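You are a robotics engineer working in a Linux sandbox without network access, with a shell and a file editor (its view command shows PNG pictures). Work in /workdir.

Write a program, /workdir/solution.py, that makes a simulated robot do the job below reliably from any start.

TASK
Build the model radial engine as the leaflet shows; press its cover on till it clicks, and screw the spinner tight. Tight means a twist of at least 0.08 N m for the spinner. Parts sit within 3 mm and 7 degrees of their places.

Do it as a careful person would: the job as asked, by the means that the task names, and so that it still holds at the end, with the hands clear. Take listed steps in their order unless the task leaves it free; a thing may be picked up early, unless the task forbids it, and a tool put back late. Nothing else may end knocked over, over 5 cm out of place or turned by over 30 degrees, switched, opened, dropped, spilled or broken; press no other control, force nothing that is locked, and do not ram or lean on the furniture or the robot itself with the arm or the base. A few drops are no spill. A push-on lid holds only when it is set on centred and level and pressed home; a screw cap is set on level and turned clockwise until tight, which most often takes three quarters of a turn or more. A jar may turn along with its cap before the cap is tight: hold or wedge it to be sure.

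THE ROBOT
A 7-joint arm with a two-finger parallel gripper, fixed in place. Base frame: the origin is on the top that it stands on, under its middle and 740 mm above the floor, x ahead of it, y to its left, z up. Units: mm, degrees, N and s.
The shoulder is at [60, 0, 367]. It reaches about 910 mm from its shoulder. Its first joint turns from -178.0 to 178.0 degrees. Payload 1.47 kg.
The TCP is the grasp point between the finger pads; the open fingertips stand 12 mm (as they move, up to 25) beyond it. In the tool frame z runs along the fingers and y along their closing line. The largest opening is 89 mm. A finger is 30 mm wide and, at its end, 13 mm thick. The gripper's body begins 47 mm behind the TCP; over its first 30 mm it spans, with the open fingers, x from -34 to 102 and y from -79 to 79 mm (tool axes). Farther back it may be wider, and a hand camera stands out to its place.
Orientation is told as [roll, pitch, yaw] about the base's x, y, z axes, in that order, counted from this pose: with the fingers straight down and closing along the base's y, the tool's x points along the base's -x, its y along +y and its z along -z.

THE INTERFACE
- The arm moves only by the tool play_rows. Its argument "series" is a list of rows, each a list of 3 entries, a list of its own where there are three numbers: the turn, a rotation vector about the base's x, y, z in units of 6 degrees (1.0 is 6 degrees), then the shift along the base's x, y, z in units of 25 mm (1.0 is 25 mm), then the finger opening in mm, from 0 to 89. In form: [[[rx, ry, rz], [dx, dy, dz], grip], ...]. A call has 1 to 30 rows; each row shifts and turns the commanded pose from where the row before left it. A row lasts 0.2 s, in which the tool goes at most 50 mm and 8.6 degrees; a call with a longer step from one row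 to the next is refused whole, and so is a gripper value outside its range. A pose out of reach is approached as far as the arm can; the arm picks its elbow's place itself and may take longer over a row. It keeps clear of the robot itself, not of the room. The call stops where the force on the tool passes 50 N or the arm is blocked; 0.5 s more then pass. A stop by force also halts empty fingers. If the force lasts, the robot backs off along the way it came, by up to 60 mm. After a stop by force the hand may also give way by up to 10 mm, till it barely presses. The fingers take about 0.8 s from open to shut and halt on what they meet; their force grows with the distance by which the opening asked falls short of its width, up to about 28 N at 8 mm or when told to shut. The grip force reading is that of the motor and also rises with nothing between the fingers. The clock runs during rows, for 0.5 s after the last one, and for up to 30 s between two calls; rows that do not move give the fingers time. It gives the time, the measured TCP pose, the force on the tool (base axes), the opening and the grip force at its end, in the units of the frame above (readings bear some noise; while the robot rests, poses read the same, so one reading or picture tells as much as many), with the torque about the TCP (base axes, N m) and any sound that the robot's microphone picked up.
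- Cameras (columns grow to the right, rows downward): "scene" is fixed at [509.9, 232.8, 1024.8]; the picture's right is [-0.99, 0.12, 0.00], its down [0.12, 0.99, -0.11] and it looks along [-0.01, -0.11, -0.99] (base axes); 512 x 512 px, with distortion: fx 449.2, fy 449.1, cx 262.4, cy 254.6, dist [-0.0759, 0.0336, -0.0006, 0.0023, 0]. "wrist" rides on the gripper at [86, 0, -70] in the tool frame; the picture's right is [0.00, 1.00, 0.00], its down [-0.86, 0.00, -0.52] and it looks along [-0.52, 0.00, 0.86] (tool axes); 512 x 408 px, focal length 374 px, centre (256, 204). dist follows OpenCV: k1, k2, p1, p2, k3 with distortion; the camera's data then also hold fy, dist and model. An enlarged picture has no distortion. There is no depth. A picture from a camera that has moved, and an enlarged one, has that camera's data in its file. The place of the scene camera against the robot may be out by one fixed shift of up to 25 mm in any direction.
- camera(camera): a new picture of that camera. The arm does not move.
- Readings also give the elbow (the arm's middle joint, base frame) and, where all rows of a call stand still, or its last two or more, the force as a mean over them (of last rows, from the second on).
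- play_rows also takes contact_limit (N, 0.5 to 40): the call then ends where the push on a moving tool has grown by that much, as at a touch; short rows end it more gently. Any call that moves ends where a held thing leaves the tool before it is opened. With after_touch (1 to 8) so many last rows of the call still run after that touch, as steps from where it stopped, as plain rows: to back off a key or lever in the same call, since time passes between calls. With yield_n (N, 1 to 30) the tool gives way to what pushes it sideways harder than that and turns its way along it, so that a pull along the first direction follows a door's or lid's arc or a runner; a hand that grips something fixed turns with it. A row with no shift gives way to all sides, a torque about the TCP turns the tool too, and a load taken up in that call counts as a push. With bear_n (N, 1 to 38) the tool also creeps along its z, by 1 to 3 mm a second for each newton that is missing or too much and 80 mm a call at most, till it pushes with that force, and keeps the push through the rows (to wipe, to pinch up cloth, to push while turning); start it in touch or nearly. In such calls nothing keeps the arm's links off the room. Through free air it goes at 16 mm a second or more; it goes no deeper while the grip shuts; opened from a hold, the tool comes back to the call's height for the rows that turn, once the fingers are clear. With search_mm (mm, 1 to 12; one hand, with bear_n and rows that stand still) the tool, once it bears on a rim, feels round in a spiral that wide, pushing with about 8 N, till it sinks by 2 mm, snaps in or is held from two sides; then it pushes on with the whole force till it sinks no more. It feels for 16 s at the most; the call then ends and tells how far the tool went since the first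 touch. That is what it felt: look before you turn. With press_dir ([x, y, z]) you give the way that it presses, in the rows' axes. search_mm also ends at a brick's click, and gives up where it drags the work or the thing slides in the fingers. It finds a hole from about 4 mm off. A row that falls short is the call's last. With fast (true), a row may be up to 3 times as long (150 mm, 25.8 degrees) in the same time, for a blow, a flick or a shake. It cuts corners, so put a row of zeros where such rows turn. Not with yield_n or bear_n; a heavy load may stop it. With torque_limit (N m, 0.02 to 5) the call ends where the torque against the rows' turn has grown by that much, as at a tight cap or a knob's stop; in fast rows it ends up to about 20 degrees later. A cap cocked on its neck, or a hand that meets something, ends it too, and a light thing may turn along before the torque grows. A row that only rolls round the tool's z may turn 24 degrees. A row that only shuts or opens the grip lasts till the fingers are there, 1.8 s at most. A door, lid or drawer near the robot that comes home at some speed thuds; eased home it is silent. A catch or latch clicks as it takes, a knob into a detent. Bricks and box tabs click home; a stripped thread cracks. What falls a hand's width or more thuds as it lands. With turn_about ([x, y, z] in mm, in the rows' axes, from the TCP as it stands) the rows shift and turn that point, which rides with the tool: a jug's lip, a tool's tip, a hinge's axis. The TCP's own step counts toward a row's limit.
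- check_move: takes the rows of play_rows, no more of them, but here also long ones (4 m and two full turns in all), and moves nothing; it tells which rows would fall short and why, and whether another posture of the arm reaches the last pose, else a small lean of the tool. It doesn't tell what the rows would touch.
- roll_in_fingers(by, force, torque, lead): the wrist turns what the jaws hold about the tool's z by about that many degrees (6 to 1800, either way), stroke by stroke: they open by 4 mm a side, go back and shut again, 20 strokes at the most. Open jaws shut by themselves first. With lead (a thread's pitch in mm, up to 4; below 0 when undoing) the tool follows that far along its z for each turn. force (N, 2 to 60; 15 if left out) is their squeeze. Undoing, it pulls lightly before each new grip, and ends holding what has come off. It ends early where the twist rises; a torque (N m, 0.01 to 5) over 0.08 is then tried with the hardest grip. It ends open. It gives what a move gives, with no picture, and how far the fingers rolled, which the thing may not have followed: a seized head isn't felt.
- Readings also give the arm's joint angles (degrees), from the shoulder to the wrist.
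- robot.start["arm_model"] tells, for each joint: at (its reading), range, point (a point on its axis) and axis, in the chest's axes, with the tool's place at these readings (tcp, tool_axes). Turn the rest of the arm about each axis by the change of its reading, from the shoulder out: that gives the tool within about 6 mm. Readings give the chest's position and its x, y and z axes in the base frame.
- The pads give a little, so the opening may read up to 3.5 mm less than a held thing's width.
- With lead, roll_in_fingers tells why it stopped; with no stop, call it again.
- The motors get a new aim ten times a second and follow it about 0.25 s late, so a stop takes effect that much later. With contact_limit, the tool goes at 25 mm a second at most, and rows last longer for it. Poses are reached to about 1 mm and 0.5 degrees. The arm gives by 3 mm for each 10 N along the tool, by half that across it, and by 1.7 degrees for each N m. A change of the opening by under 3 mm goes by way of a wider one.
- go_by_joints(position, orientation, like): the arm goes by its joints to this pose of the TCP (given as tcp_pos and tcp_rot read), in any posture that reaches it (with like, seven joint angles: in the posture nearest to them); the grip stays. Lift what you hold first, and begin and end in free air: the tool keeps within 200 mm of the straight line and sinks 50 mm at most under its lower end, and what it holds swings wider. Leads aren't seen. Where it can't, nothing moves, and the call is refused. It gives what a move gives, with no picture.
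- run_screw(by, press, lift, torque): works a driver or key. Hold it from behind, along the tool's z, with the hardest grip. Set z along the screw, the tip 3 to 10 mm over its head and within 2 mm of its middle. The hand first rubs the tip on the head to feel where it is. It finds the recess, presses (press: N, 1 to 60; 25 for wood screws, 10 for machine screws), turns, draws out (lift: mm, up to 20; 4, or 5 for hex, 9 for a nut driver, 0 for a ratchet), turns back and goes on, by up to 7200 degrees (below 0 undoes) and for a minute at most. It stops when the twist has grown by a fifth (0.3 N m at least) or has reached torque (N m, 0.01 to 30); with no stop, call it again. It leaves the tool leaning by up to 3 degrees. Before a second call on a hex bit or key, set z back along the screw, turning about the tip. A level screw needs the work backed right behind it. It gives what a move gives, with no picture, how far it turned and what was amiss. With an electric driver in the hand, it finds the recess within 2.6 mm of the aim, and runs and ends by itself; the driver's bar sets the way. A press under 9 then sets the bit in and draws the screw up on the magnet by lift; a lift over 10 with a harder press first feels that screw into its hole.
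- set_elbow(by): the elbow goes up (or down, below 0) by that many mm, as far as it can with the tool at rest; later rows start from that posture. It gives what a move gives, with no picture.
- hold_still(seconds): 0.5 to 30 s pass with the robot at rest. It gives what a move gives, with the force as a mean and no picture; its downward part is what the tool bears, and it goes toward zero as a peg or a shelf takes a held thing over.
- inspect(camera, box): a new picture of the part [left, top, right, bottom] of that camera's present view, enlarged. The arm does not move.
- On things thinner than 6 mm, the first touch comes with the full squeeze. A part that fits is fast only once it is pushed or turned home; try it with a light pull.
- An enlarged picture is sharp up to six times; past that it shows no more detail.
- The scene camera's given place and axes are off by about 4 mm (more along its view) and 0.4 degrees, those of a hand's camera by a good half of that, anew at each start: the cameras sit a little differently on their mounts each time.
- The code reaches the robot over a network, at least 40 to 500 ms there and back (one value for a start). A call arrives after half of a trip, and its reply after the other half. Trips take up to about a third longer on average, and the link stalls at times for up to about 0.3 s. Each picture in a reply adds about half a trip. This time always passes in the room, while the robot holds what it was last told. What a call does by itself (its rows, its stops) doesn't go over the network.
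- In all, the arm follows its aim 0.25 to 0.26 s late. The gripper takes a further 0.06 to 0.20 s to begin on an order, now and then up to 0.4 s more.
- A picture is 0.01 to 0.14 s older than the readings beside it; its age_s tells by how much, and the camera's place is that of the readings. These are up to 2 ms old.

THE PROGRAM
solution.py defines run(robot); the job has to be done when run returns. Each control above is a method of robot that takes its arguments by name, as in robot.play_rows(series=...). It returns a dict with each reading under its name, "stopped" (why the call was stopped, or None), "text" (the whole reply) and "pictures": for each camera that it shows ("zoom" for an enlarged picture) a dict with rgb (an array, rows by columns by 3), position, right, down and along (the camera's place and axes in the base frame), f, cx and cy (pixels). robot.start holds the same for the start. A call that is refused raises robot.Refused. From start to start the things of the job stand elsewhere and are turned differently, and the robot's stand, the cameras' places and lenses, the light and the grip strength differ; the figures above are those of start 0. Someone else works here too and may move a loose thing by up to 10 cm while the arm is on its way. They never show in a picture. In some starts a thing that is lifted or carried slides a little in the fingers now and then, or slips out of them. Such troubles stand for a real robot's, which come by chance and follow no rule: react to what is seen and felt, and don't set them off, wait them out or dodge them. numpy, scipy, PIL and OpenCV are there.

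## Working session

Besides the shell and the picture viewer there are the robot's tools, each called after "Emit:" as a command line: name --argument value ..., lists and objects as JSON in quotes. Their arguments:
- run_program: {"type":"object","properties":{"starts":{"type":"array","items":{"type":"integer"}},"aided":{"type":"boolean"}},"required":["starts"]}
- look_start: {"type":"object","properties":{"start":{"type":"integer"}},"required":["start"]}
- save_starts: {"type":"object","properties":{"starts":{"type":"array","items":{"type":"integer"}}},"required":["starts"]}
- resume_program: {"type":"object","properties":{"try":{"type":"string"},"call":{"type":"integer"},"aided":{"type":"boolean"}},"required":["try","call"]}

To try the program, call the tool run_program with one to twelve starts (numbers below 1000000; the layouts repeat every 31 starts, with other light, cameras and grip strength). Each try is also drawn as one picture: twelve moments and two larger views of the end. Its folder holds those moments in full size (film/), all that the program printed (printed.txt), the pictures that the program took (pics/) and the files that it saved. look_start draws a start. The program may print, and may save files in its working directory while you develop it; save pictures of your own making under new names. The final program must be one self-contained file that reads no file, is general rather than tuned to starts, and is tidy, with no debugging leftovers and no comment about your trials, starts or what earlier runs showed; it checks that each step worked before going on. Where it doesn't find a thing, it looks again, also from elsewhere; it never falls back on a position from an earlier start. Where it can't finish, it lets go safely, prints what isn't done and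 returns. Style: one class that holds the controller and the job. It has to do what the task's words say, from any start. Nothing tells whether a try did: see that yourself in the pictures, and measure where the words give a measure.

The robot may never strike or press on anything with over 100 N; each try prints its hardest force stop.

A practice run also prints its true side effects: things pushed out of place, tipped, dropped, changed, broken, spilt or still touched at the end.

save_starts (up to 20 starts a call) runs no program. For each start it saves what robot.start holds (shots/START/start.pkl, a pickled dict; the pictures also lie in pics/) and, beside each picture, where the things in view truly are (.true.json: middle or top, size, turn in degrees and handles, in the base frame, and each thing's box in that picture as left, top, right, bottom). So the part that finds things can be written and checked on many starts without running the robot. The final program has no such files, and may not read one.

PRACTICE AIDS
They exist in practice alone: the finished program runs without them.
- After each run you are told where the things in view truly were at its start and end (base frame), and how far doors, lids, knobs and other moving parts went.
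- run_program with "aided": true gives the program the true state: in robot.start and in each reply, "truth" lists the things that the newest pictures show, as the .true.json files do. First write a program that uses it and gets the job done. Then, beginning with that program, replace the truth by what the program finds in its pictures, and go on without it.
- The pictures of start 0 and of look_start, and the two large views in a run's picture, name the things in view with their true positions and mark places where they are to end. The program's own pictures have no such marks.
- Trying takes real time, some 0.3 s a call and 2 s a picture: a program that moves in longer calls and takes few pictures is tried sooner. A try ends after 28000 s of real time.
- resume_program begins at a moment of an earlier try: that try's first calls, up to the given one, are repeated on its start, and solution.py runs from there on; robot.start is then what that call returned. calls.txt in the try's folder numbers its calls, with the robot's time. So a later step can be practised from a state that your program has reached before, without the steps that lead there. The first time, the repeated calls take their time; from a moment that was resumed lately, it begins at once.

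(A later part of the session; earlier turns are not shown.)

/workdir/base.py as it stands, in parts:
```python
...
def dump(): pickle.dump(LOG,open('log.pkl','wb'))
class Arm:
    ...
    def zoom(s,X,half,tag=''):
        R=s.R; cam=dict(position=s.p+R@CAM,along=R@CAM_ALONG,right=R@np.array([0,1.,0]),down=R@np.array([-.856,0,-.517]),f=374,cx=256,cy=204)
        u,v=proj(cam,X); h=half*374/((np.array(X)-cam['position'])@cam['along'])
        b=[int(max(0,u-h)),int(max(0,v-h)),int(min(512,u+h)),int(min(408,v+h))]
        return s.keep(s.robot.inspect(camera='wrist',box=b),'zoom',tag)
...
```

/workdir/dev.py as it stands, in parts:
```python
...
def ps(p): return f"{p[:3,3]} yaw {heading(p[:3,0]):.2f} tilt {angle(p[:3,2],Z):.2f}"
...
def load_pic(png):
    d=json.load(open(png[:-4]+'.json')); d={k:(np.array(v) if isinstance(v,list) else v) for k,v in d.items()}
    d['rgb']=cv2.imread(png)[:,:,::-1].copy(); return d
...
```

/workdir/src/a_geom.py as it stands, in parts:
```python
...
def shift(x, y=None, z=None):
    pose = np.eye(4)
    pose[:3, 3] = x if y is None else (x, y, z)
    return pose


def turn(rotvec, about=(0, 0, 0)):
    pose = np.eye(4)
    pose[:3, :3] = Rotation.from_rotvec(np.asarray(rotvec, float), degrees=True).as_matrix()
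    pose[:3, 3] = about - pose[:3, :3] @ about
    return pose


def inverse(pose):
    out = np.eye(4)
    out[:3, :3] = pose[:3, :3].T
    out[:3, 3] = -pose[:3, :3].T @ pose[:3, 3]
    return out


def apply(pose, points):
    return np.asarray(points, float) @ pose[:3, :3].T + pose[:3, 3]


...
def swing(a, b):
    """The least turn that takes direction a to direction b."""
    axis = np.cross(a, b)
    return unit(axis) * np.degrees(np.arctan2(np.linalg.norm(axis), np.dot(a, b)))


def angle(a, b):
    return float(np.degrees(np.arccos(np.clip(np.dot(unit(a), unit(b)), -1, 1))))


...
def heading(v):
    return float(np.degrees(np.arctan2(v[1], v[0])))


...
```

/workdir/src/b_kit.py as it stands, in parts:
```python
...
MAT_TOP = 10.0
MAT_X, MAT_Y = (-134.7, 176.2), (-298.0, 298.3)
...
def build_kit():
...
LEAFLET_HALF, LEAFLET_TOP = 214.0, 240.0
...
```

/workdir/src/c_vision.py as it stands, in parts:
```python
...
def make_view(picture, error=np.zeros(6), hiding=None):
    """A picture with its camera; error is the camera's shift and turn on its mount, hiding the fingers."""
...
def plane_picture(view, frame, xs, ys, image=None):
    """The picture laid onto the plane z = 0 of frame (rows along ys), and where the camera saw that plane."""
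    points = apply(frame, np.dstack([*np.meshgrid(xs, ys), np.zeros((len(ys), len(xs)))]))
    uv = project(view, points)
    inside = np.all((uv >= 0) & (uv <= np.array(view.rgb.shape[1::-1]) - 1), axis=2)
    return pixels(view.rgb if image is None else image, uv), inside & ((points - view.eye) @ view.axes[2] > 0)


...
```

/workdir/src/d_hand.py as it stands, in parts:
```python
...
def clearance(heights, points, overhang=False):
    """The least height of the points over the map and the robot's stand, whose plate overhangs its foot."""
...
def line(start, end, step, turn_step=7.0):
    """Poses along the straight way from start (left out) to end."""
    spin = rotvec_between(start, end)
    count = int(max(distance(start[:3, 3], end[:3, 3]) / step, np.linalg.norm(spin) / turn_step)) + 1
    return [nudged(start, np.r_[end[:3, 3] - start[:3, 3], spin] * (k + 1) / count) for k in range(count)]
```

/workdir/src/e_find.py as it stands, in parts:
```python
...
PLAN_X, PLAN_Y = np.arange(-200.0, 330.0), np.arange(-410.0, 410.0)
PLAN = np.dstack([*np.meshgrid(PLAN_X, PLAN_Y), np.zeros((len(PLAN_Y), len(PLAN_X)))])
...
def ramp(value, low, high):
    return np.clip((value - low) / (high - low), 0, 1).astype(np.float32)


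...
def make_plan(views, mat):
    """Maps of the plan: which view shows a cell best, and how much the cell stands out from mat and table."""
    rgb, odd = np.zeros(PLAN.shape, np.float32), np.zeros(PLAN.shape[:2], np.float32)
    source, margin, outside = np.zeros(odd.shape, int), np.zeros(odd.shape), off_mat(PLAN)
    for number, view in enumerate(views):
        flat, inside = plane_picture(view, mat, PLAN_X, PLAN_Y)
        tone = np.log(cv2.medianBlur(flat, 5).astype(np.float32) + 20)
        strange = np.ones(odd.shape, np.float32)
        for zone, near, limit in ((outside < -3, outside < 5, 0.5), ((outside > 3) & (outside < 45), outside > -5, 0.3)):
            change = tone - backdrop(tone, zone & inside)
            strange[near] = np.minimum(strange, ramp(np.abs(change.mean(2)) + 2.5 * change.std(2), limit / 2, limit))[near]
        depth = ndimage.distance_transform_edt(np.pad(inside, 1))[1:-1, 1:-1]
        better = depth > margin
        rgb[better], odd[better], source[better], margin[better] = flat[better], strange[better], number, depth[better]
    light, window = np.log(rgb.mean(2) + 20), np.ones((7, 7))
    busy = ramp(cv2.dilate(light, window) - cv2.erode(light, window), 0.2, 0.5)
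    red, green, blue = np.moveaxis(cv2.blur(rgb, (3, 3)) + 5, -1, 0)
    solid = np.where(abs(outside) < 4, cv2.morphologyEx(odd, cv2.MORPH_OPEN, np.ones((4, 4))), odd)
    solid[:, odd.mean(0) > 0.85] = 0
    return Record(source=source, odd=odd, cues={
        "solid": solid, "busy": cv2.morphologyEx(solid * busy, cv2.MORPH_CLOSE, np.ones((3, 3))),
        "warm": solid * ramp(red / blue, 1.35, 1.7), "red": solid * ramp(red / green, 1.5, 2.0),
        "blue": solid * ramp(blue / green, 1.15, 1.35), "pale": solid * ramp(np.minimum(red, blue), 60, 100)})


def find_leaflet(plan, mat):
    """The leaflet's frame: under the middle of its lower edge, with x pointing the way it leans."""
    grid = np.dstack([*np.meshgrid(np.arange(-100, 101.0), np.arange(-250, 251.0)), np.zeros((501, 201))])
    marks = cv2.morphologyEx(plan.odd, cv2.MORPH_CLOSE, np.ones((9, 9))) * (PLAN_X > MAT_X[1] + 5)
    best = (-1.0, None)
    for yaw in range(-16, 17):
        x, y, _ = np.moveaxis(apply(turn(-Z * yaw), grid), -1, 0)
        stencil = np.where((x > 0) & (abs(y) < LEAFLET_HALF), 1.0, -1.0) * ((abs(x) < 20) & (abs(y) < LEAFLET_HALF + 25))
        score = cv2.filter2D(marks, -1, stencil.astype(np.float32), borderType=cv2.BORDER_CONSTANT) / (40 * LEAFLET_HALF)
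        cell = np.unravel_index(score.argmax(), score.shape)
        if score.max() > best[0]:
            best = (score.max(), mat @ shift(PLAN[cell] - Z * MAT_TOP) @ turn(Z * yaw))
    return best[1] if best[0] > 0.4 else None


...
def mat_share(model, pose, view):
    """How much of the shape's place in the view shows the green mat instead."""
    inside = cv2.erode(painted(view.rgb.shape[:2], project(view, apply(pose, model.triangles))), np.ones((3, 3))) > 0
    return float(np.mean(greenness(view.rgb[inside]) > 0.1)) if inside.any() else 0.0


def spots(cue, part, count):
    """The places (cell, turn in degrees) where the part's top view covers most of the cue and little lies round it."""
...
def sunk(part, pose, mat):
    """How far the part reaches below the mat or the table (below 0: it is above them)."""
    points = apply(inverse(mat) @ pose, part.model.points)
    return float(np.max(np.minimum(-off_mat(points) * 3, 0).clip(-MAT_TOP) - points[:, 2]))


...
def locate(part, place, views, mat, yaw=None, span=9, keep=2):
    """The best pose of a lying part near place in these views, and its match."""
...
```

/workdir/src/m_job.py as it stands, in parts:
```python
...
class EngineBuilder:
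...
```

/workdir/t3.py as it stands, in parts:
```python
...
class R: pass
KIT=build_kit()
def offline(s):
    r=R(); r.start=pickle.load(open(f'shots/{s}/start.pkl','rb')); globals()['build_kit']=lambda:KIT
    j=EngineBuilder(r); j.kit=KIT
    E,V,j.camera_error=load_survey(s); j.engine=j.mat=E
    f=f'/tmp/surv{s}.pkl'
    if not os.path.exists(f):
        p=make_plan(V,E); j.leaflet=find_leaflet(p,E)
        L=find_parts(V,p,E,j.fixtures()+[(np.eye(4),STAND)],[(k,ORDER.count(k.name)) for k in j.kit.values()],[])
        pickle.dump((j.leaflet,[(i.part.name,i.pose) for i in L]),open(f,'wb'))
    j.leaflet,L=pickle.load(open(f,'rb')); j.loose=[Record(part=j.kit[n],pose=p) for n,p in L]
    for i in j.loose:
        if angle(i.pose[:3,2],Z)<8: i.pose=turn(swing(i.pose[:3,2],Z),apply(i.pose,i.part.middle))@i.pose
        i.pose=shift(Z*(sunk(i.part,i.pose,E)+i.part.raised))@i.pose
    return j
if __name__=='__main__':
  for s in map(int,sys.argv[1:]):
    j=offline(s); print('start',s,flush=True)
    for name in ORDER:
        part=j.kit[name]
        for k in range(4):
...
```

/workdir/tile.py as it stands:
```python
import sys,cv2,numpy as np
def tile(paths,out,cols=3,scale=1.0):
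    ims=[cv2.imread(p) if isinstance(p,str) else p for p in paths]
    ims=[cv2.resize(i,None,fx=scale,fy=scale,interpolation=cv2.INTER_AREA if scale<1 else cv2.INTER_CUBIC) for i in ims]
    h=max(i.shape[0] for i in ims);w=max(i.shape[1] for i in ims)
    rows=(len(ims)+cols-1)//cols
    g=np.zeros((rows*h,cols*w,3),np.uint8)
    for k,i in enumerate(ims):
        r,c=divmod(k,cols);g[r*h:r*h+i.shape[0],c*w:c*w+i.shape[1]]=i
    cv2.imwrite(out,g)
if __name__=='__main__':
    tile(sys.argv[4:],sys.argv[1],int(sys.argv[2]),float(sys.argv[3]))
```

```bash
cd /workdir && cat >> dev.py <<'EOF'
def run_dir(s): return glob.glob(f'/workdir/runs/02[56]_start{s}')[0]
def load_survey(s):
    if s<31:
        r=sorted(glob.glob(f'/workdir/runs/00[89]_start{s}'))[-1]; st=pickle.load(open(r+'/state.pkl','rb'))
        return st['engine'],[make_view(load_pic(p),st['err']) for p in sorted(glob.glob(r+'/pics/*zoom.png'))[-6:]],st['err']
    r=run_dir(s); st=pickle.load(open(r+'/surveyed.pkl','rb'))['s']
    return st['engine'],[make_view(load_pic(p),st['camera_error']) for p in sorted(glob.glob(r+'/pics/*zoom.png'))[6:12]],st['camera_error']
EOF
cat > /tmp/a.py <<'EOF'
import sys; sys.path.insert(0,'/workdir')
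from dev import *
K=build_kit()
E,V,_=load_survey(37); p=make_plan(V,E); lf=find_leaflet(p,E); print(ps(inverse(E)@lf))
for cell,yaw,sc in spots(p.cues['busy'],K['cylinder'],14):
    v=V[p.source[cell]]; pose,m=locate(K['cylinder'],apply(E,PLAN[cell]),[v],E,yaw+heading(E[:3,0])); print(PLAN[cell],ps(pose),round(sc,2),round(m,2),mat_share(K['cylinder'].model,pose,v))
cv2.imwrite('/tmp/t.png',np.hstack([np.vstack([V[2].rgb,V[3].rgb])[:,:,::-1][:816],np.dstack([p.cues['busy'][:816]*255]*3).astype(np.uint8)]))
EOF
python3 /tmp/a.py
```

```text
[ 181. -197.  -10.] yaw -0.00 tilt 0.00
[ -45. -239.    0.] [184.36 265.57   9.4 ] yaw -117.05 tilt 1.72 0.91 0.41 0.04419563936358279
[ 107. -219.    0.] [203.4  115.09   9.47] yaw -43.27 tilt 2.70 0.9 0.38 0.047164514317798986
[-100. -303.    0.] [123.15 317.66   9.95] yaw 126.79 tilt 2.67 0.87 0.44 0.0180296200901481
[106. -78.   0.] [344.8  116.21   9.49] yaw -10.79 tilt 2.51 0.87 0.34 0.032658393207054215
[-131.   58.    0.] [477.98 347.53   9.31] yaw 69.21 tilt 1.58 0.87 0.44 0.01271617497456765
[173. -30.   0.] [390.74  50.55  10.45] yaw -90.43 tilt 1.93 0.85 0.41 0.0383514596451059
[-160. -225.    0.] [194.48 385.12   0.08] yaw -39.24 tilt 1.80 0.83 0.43 0.0
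[12. 24.  0.] [440.08 200.66  10.03] yaw 53.92 tilt 1.42 0.71 0.14 0.0
[-15.  27.   0.] [463.74 229.36  21.2 ] yaw 101.24 tilt 93.73 0.69 0.15 0.0
[ 159. -185.    0.] [236.41  70.74  20.92] yaw -0.52 tilt 83.75 0.68 0.24 0.2846054333764554
[-84. 317.   0.] [730.85 296.83  16.2 ] yaw 150.25 tilt 34.67 0.68 0.12 0.0
[ 16. -26.   0.] [407.48 209.97  20.91] yaw 128.18 tilt 86.61 0.67 0.15 0.0
[ 218. -387.    0.] [ 24.21 -12.9   11.67] yaw 138.30 tilt 95.68 0.65 0.19 0.0
[29. -5.  0.] [423.56 193.35   9.9 ] yaw -176.08 tilt 0.39 0.65 0.14 0.0
```

View /tmp/t.png

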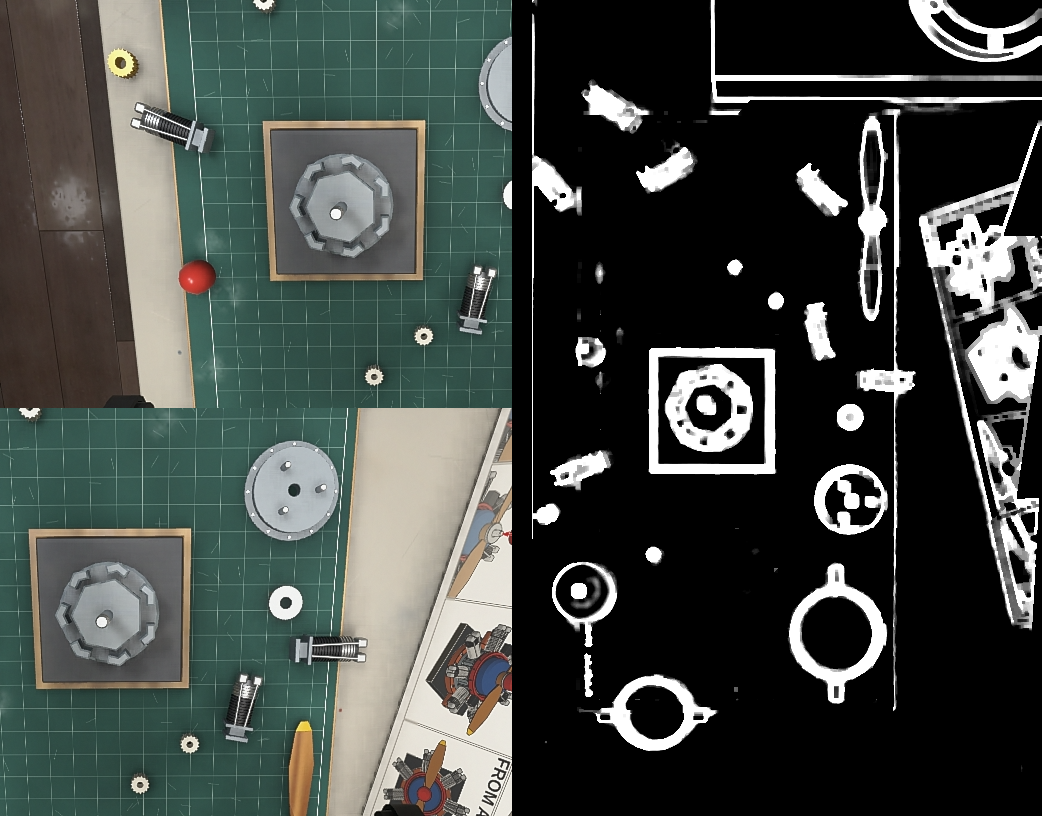

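```bash
cd /workdir && python3 - <<'EOF'
s=open('src/e_find.py').read()
s=s.replace('''* (PLAN_X > MAT_X[1] + 5)
''','''* (PLAN_X > MAT_X[1] + 5)
    marks *= clearance(np.zeros((2000, 2000)), apply(mat, PLAN)[..., None, :]) > 0
''')
s=s.replace("for yaw in range(-16, 17):","for yaw in range(-20, 21):")
s=s.replace("/ (40 * LEAFLET_HALF)\n","/ (40 * LEAFLET_HALF)\n        score[abs(PLAN_Y) > 130] = -1\n")
open('src/e_find.py','w').write(s)
EOF
cat > /tmp/a.py <<'EOF'
import sys; sys.path.insert(0,'/workdir')
from dev import *
ims=[]
for s in range(32,47):
    E,V,_=load_survey(s); p=make_plan(V,E); lf=find_leaflet(p,E); print(s,lf is not None and ps(inverse(E)@lf))
    rgb=np.zeros(PLAN.shape,np.uint8)
    for k,v in enumerate(V):
        f,i=plane_picture(v,E,PLAN_X,PLAN_Y); rgb[(p.source==k)&i]=f[(p.source==k)&i]
    im=rgb[:,:,::-1].copy()
    if lf is not None:
        a,b=(apply(inverse(E)@lf,[(0,-214,0),(0,214,0)])-PLAN[0,0])[:,:2].astype(int); cv2.line(im,tuple(map(int,a)),tuple(map(int,b)),(0,0,255),4)
    ims.append(cv2.resize(im[:,330:],None,fx=.5,fy=.5))
cv2.imwrite('/tmp/t.png',np.hstack(ims))
EOF
python3 /tmp/a.py
```

```text
32 [244. -25. -10.] yaw 5.00 tilt 0.00
33 [246.  -8. -10.] yaw 7.00 tilt 0.00
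34 [234. -59. -10.] yaw -7.00 tilt 0.00
35 [229. -18. -10.] yaw -1.00 tilt 0.00
36 [250. -28. -10.] yaw 7.00 tilt 0.00
37 [270.  90. -10.] yaw -13.00 tilt 0.00
38 [241.  -5. -10.] yaw 4.00 tilt 0.00
39 [242. -47. -10.] yaw -10.00 tilt 0.00
40 [222. -30. -10.] yaw -1.00 tilt 0.00
41 [241. -28. -10.] yaw 6.00 tilt 0.00
42 [245. -16. -10.] yaw 1.00 tilt 0.00
43 [218.   7. -10.] yaw -1.00 tilt 0.00
44 [256. -56. -10.] yaw 11.00 tilt 0.00
45 [235.  11. -10.] yaw -5.00 tilt 0.00
46 [238. -39. -10.] yaw -5.00 tilt 0.00
```

View /tmp/t.png

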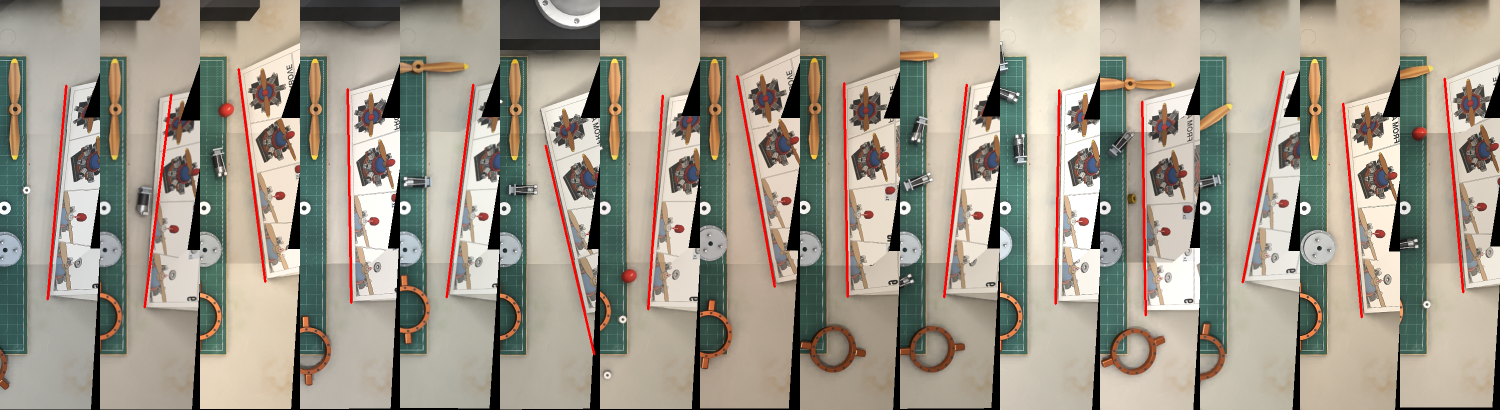

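```bash
cd /workdir && python3 - <<'EOF'
s=open('src/e_find.py').read()
s=s.replace('''    busy = ramp(cv2.dilate(light, window) - cv2.erode(light, window), 0.2, 0.5)
''','''    contrast = cv2.dilate(light, window) - cv2.erode(light, window)
''')
s=s.replace("cv2.morphologyEx(solid * busy,","cv2.morphologyEx(solid * ramp(contrast, 0.2, 0.5),")
s=s.replace("return Record(source=source, odd=odd, cues={","return Record(source=source, odd=np.maximum(odd, ramp(contrast, 0.08, 0.16)), cues={")
s=s.replace("cv2.MORPH_CLOSE, np.ones((9, 9))) * (PLAN_X > MAT_X[1] + 5)","cv2.MORPH_CLOSE, np.ones((11, 11))) * (PLAN_X > MAT_X[1] + 12)")
open('src/e_find.py','w').write(s)
EOF
python3 /tmp/a.py
```

```text
32 [243. -29. -10.] yaw 6.00 tilt 0.00
33 [228.  -5. -10.] yaw 4.00 tilt 0.00
34 [229. -60. -10.] yaw -7.00 tilt 0.00
35 [224. -17. -10.] yaw -1.00 tilt 0.00
36 [247. -26. -10.] yaw 7.00 tilt 0.00
37 [266.  88. -10.] yaw -13.00 tilt 0.00
38 [239.  -7. -10.] yaw 6.00 tilt 0.00
39 [237. -49. -10.] yaw -10.00 tilt 0.00
40 [214. -30. -10.] yaw -1.00 tilt 0.00
41 [238. -28. -10.] yaw 7.00 tilt 0.00
42 [243. -17. -10.] yaw 1.00 tilt 0.00
43 [210.   5. -10.] yaw -1.00 tilt 0.00
44 [252. -55. -10.] yaw 11.00 tilt 0.00
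45 [231.  12. -10.] yaw -6.00 tilt 0.00
46 [234. -37. -10.] yaw -6.00 tilt 0.00
```

View /tmp/t.png

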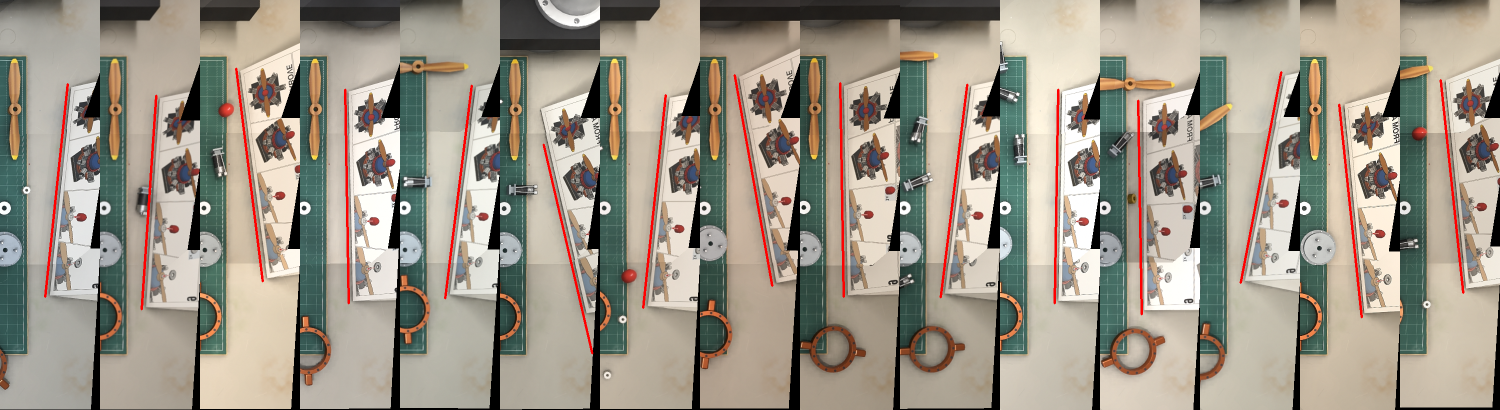

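```bash
cd /workdir && python3 - <<'EOF'
s=open('src/e_find.py').read()
s=s.replace("mat @ shift(PLAN[cell] - Z * MAT_TOP) @ turn(Z * yaw))","mat @ shift(PLAN[cell] + (3, 0, -MAT_TOP)) @ turn(Z * yaw))")
open('src/e_find.py','w').write(s)
s=open('t3.py').read()
a=s.index('def offline'); b=s.index("if __name__")
s=s[:a]+'''def offline(s):
    r=R(); r.start=pickle.load(open(f'shots/{s%31}/start.pkl','rb')); globals()['build_kit']=lambda:KIT
    j=EngineBuilder(r); j.kit=KIT
    st=pickle.load(open(run_dir(s)+'/studied.pkl','rb')); E=j.engine=j.mat=st['s']['engine']
    f=f'/tmp/leaf{s}.pkl'
    if not os.path.exists(f):
        E,V,_=load_survey(s); pickle.dump(find_leaflet(make_plan(V,E),E),open(f,'wb'))
    j.leaflet=pickle.load(open(f,'rb')); j.loose=[Record(part=j.kit[d['part']],pose=d['pose'],good=d['studied']) for d in st['loose']]
    if s==37: j.loose.append(Record(part=j.kit['cylinder'],pose=shift(390.7,50.5,10)@turn(Z*-90),good=True))
    if s==46:
        for i in j.loose:
            if i.part.name=='ignition ring': i.pose=shift(902,229,0)@turn(Z*92)
    for i in j.loose:
        if angle(i.pose[:3,2],Z)<(3 if i.good else 12): i.pose=turn(swing(i.pose[:3,2],Z),apply(i.pose,i.part.middle))@i.pose
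        d=sunk(i.part,i.pose,E)+i.part.raised
        if not i.good and abs(d)<5: i.pose=shift(Z*d)@i.pose
        i.middle=apply(i.pose,i.part.middle)
    return j
'''+s[b:]
open('t3.py','w').write(s)
EOF
(OMP_NUM_THREADS=1 python3 t3.py 32 33 34 35 36 37 38 39 >/tmp/o1 2>&1 & OMP_NUM_THREADS=1 python3 t3.py 40 41 42 43 44 45 46 > /tmp/o2 2>&1; wait); cat /tmp/o1 /tmp/o2 | sed 's/  */ /g' | cut -c1-150
```

```text
start 32
 exhaust ring r778 tilt8 final cost 7.8 (5.0) w12.0 o6 [-30. -17. 130.] [410. 17. 54. -12. -38. 163.] tilt 0 t1.1
 cylinder r462 tilt0 STAGE cost 4.8 (1.4) w54.4 o11 [ 0. 0. 226.] [608. 8. 35. -0. -0. 187.] tilt 0 t2.1
 cylinder r173 tilt0 final cost 3.5 (3.0) w19.9 o11 [ 5. 9. 150.] [518. 20. 74. -7. 7. 225.] tilt 0 t0.6
 NONE ignition ring [823.4 186.15 9.68] yaw 100.73 tilt 14.03 0.3
start 33
 cylinder r333 tilt0 STAGE cost 5.6 (1.9) w54.4 o11 [ 0. -0. 247.] [551. 5. 44. -0. -0. 175.] tilt 0 t1.7
 NONE cylinder [163.5 123.48 7.41] yaw 162.91 tilt 23.66 0.3
 cylinder r122 tilt0 STAGE cost 6.6 (2.2) w54.4 o11 [ 1. 30. 179.] [556. 3. 42. 1. 21. 177.] tilt 9 t1.6
 cylinder r423 tilt91 STAGE cost 17.7 (2.6) w54.4 o11 [ 0. 2. 298.] [555. 3. 42. 0. 0. 177.] tilt 90 t1.2
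 cylinder r560 tilt90 STAGE cost 9.8 (2.0) w54.4 o11 [ -1. -20. 176.] [317. 26. 42. -3. 42. 184.] tilt 28 t4.7
 ignition ring r736 tilt9 final cost 5.8 (3.2) w76.0 o11 [-16. -16. 147.] [418. 10. 92. 19. -23. 220.] tilt 0 t1.8
 small gear r748 tilt0 final cost 6.1 (1.8) w13.5 o11 [ 2. -20. 185.] [400. 12. 107. -13. -15. 138.] tilt 0 t8.8
start 34
 NONE cylinder [167.35 75.29 11.54] yaw -39.85 tilt 26.64 0.3
 small gear r559 tilt13 final cost 2.0 (1.2) w13.5 o11 [ 12. 5. 111.] [408. 6. 102. -0. 0. 234.] tilt 0 t3.2
start 35
 cylinder r478 tilt0 STAGE cost 5.0 (1.8) w54.4 o11 [ 0. 0. 170.] [600. 13. 44. -0. -0. 182.] tilt 0 t1.9
 cylinder r513 tilt0 STAGE cost 5.1 (1.8) w54.4 o11 [ 0. -0. 158.] [410. 48. 44. -0. -0. 177.] tilt 0 t2.9
 cylinder r237 tilt0 STAGE cost 5.8 (1.9) w54.4 o11 [ 9. 5. 120.] [394. 66. 38. 1. 10. 174.] tilt 0 t2.1
 small gear r812 tilt0 STAGE cost 8.9 (3.2) w13.5 o11 [ -7. -39. 170.] [403. 70. 42. 2. -29. 185.] tilt 11 t9.9
 NONE hub plate [475.54 133.69 9.79] yaw 0.78 tilt 0.00 0.8
start 36
 cylinder r463 tilt0 STAGE cost 5.3 (2.0) w54.4 o11 [-0. -0. 87.] [350. 34. 44. -0. -0. 176.] tilt 0 t1.8
 cylinder r576 tilt0 STAGE cost 5.1 (1.5) w54.4 o11 [ -0. -0. 249.] [654. 2. 35. -0. -0. 178.] tilt 0 t2.9
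 cylinder r231 tilt0 final cost 4.5 (4.3) w19.9 o11 [ 0. -0. 275.] [512. 10. 79. 0. 0. 132.] tilt 0 t3.0
 large gear r762 tilt0 final cost 4.3 (2.2) w18.3 o11 [ -0. -20. 180.] [471. 15. 118. 0. -20. 180.] tilt 0 t9.4
 propeller r192 tilt0 final cost 3.0 (2.9) w23.9 o11 [ 9. 4. 114.] [479. 15. 128. 0. 10. 177.] tilt 0 t0.2
start 37
 cylinder r407 tilt0 STAGE cost 5.1 (1.8) w54.4 o11 [ 0. -0. 160.] [376. 55. 44. -0. -0. 185.] tilt 0 t1.1
 cylinder r184 tilt0 final cost 6.4 (3.7) w19.9 o11 [ 20. 4. 283.] [393. 24. 75. 18. -8. 246.] tilt 0 t1.6
 ignition ring r717 tilt15 STAGE cost 5.4 (1.4) w76.0 o11 [ 14. -15. 195.] [357. 57. 42. -1. -14. 178.] tilt 16 t1.0
start 38
 cylinder r576 tilt0 STAGE cost 4.4 (1.0) w54.4 o11 [ -0. -0. 165.] [541. -2. 35. 0. -0. 182.] tilt 0 t2.1
 NONE cylinder [149.62 198.94 -0.26] yaw -93.50 tilt 0.00 1.4
 NONE cylinder [154.6 74.83 0. ] yaw 79.97 tilt 0.00 0.4
 cylinder r120 tilt0 STAGE cost 7.1 (1.8) w19.9 o11 [ 8. 39. 169.] [537. -2. 45. -1. 22. 182.] tilt 18 t1.7
 small gear r753 tilt0 final cost 6.3 (2.0) w13.5 o11 [ 2. -20. 185.] [399. 12. 107. -13. -15. 138.] tilt 0 t5.5
start 39
 cylinder r164 tilt0 STAGE cost 7.2 (2.9) w54.4 o11 [ 12. 16. 143.] [366. 46. 37. 0. 20. 179.] tilt 0 t1.4
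 large gear r750 tilt0 final cost 4.5 (2.3) w18.3 o11 [ 1. -20. 183.] [444. 22. 118. -3. -20. 173.] tilt 0 t8.4
start 40
 cylinder r260 tilt21 STAGE cost 6.3 (2.4) w54.4 o11 [ -8. 18. 158.] [372. 45. 43. 0. 21. 180.] tilt 9 t1.8
 cylinder r191 tilt0 final cost 3.3 (2.4) w19.9 o11 [ 6. 8. 142.] [425. 15. 74. -10. 3. 255.] tilt 0 t0.5
 cylinder r160 tilt0 STAGE cost 7.3 (2.9) w54.4 o11 [ 18. 24. 144.] [368. 45. 45. -0. 21. 180.] tilt 9 t2.5
 cylinder r333 tilt94 STAGE cost 9.5 (3.0) w54.4 o11 [-23. 5. 253.] [595. 3. 37. -3. -52. 177.] tilt 18 t4.6
 small gear r736 tilt0 final cost 3.7 (3.0) w13.5 o11 [ -0. -10. 180.] [464. 23. 108. 1. -10. 187.] tilt 0 t0.5
start 41
 exhaust ring r697 tilt7 STAGE cost 5.2 (1.9) w11.3 o11 [ 6. 4. 104.] [602. 13. 37. -0. -0. 182.] tilt 0 t2.2
 cylinder r286 tilt0 STAGE cost 4.9 (1.0) w54.4 o11 [ -0. -0. 172.] [362. 46. 35. -0. -0. 179.] tilt 0 t2.0
 small gear r438 tilt0 final cost 3.7 (3.0) w13.5 o11 [ 0. -0. 102.] [470. 23. 107. 0. 0. 187.] tilt 0 t0.9
 large gear r459 tilt48 final cost 4.0 (1.8) w18.3 o11 [-12. 15. 65.] [453. 23. 112. -4. 30. 187.] tilt 0 t1.2
 NONE propeller [173.34 69.21 10.01] yaw 89.01 tilt 0.00 0.2
start 42
 cylinder r207 tilt0 STAGE cost 5.6 (1.6) w54.4 o11 [ 6. 19. 161.] [393. -77. 37. -1. 20. 182.] tilt 0 t1.8
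start 43
 NONE exhaust ring [ 812.28 -123.06 6.32] yaw 68.73 tilt 7.96 0.6
 cylinder r425 tilt0 STAGE cost 5.5 (1.8) w54.4 o11 [ 0. 0. 219.] [605. 9. 44. -0. -0. 186.] tilt 0 t3.2
 cylinder r369 tilt0 STAGE cost 5.0 (1.4) w54.4 o11 [ 3. -10. 195.] [653. -3. 38. 1. -10. 183.] tilt 0 t3.7
 cylinder r201 tilt27 STAGE cost 6.3 (1.5) w19.9 o11 [ -7. 23. 154.] [360. -10. 44. 3. 31. 175.] tilt 9 t1.3
 small gear r799 tilt90 STAGE cost 10.7 (3.1) w13.5 o11 [ -8. -39. 167.] [379. 30. 40. 0. 18. 180.] tilt 32 t3.5
 large gear r464 tilt41 final cost 4.8 (1.4) w18.3 o11 [ 1. -0. 282.] [478. 9. 114. -4. 40. 186.] tilt 0 t14.4
start 44
 cylinder r573 tilt0 STAGE cost 5.8 (1.9) w54.4 o11 [ -0. -0. 243.] [657. 16. 44. -0. -0. 179.] tilt 0 t2.4
 cylinder r293 tilt90 STAGE cost 16.9 (1.9) w54.4 o11 [ 9. 4. 122.] [351. 47. 39. 0. 10. 178.] tilt 90 t1.9
 cylinder r361 tilt90 STAGE cost 8.1 (2.9) w54.4 o11 [ -2. -40. 178.] [367. 47. 38. 1. 41. 178.] tilt 9 t3.9
 ignition ring r813 tilt8 final cost 4.0 (2.5) w12.4 o11 [ -1. -22. 175.] [442. 23. 99. -11. -28. 158.] tilt 0 t1.1
 small gear r730 tilt0 final cost 4.4 (2.5) w13.5 o11 [ 1. -10. 185.] [476. 22. 107. 8. 6. 308.] tilt 0 t9.5
start 45
 cylinder r163 tilt0 STAGE cost 6.5 (2.1) w54.4 o11 [ -2. 20. 186.] [327. 18. 40. 0. 11. 177.] tilt 9 t1.4
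start 46
 cylinder r453 tilt0 STAGE cost 5.2 (1.8) w54.4 o11 [ 0. 0. 208.] [610. 11. 44. -0. -0. 184.] tilt 0 t1.2
 cylinder r408 tilt91 STAGE cost 16.6 (1.6) w21.0 o11 [ 0. 1. 130.] [367. 46. 39. -0. -0. 179.] tilt 90 t2.9
 cylinder r363 tilt91 STAGE cost 7.9 (2.3) w54.4 o11 [ -5. 30. 190.] [546. 4. 42. -3. -42. 176.] tilt 18 t2.1
 cylinder r362 tilt90 STAGE cost 9.3 (2.7) w54.4 o11 [-20. 1. 268.] [546. 4. 37. 10. -51. 191.] tilt 18 t4.2
 NONE ignition ring [902. 229. 0.] yaw 92.00 tilt 0.00 0.2
```

```bash
cd /workdir && ls && wc -l src/*.py
```

```text
base.py
cal0.py
dbg.py
dbg1.py
dev.py
e1.py
e2.py
lg.sh
m1.py
m2.py
main1.py
main2.py
main3.py
mk.sh
mkd.py
pics
runs
shots
solution.py
src
start0
t1.py
t2.py
t3.py
t4.py
t5.py
tile.py
  156 src/a_geom.py
   87 src/b_kit.py
  225 src/c_vision.py
  135 src/d_hand.py
  178 src/e_find.py
  213 src/f_grasp.py
  437 src/m_job.py
 1431 total
```

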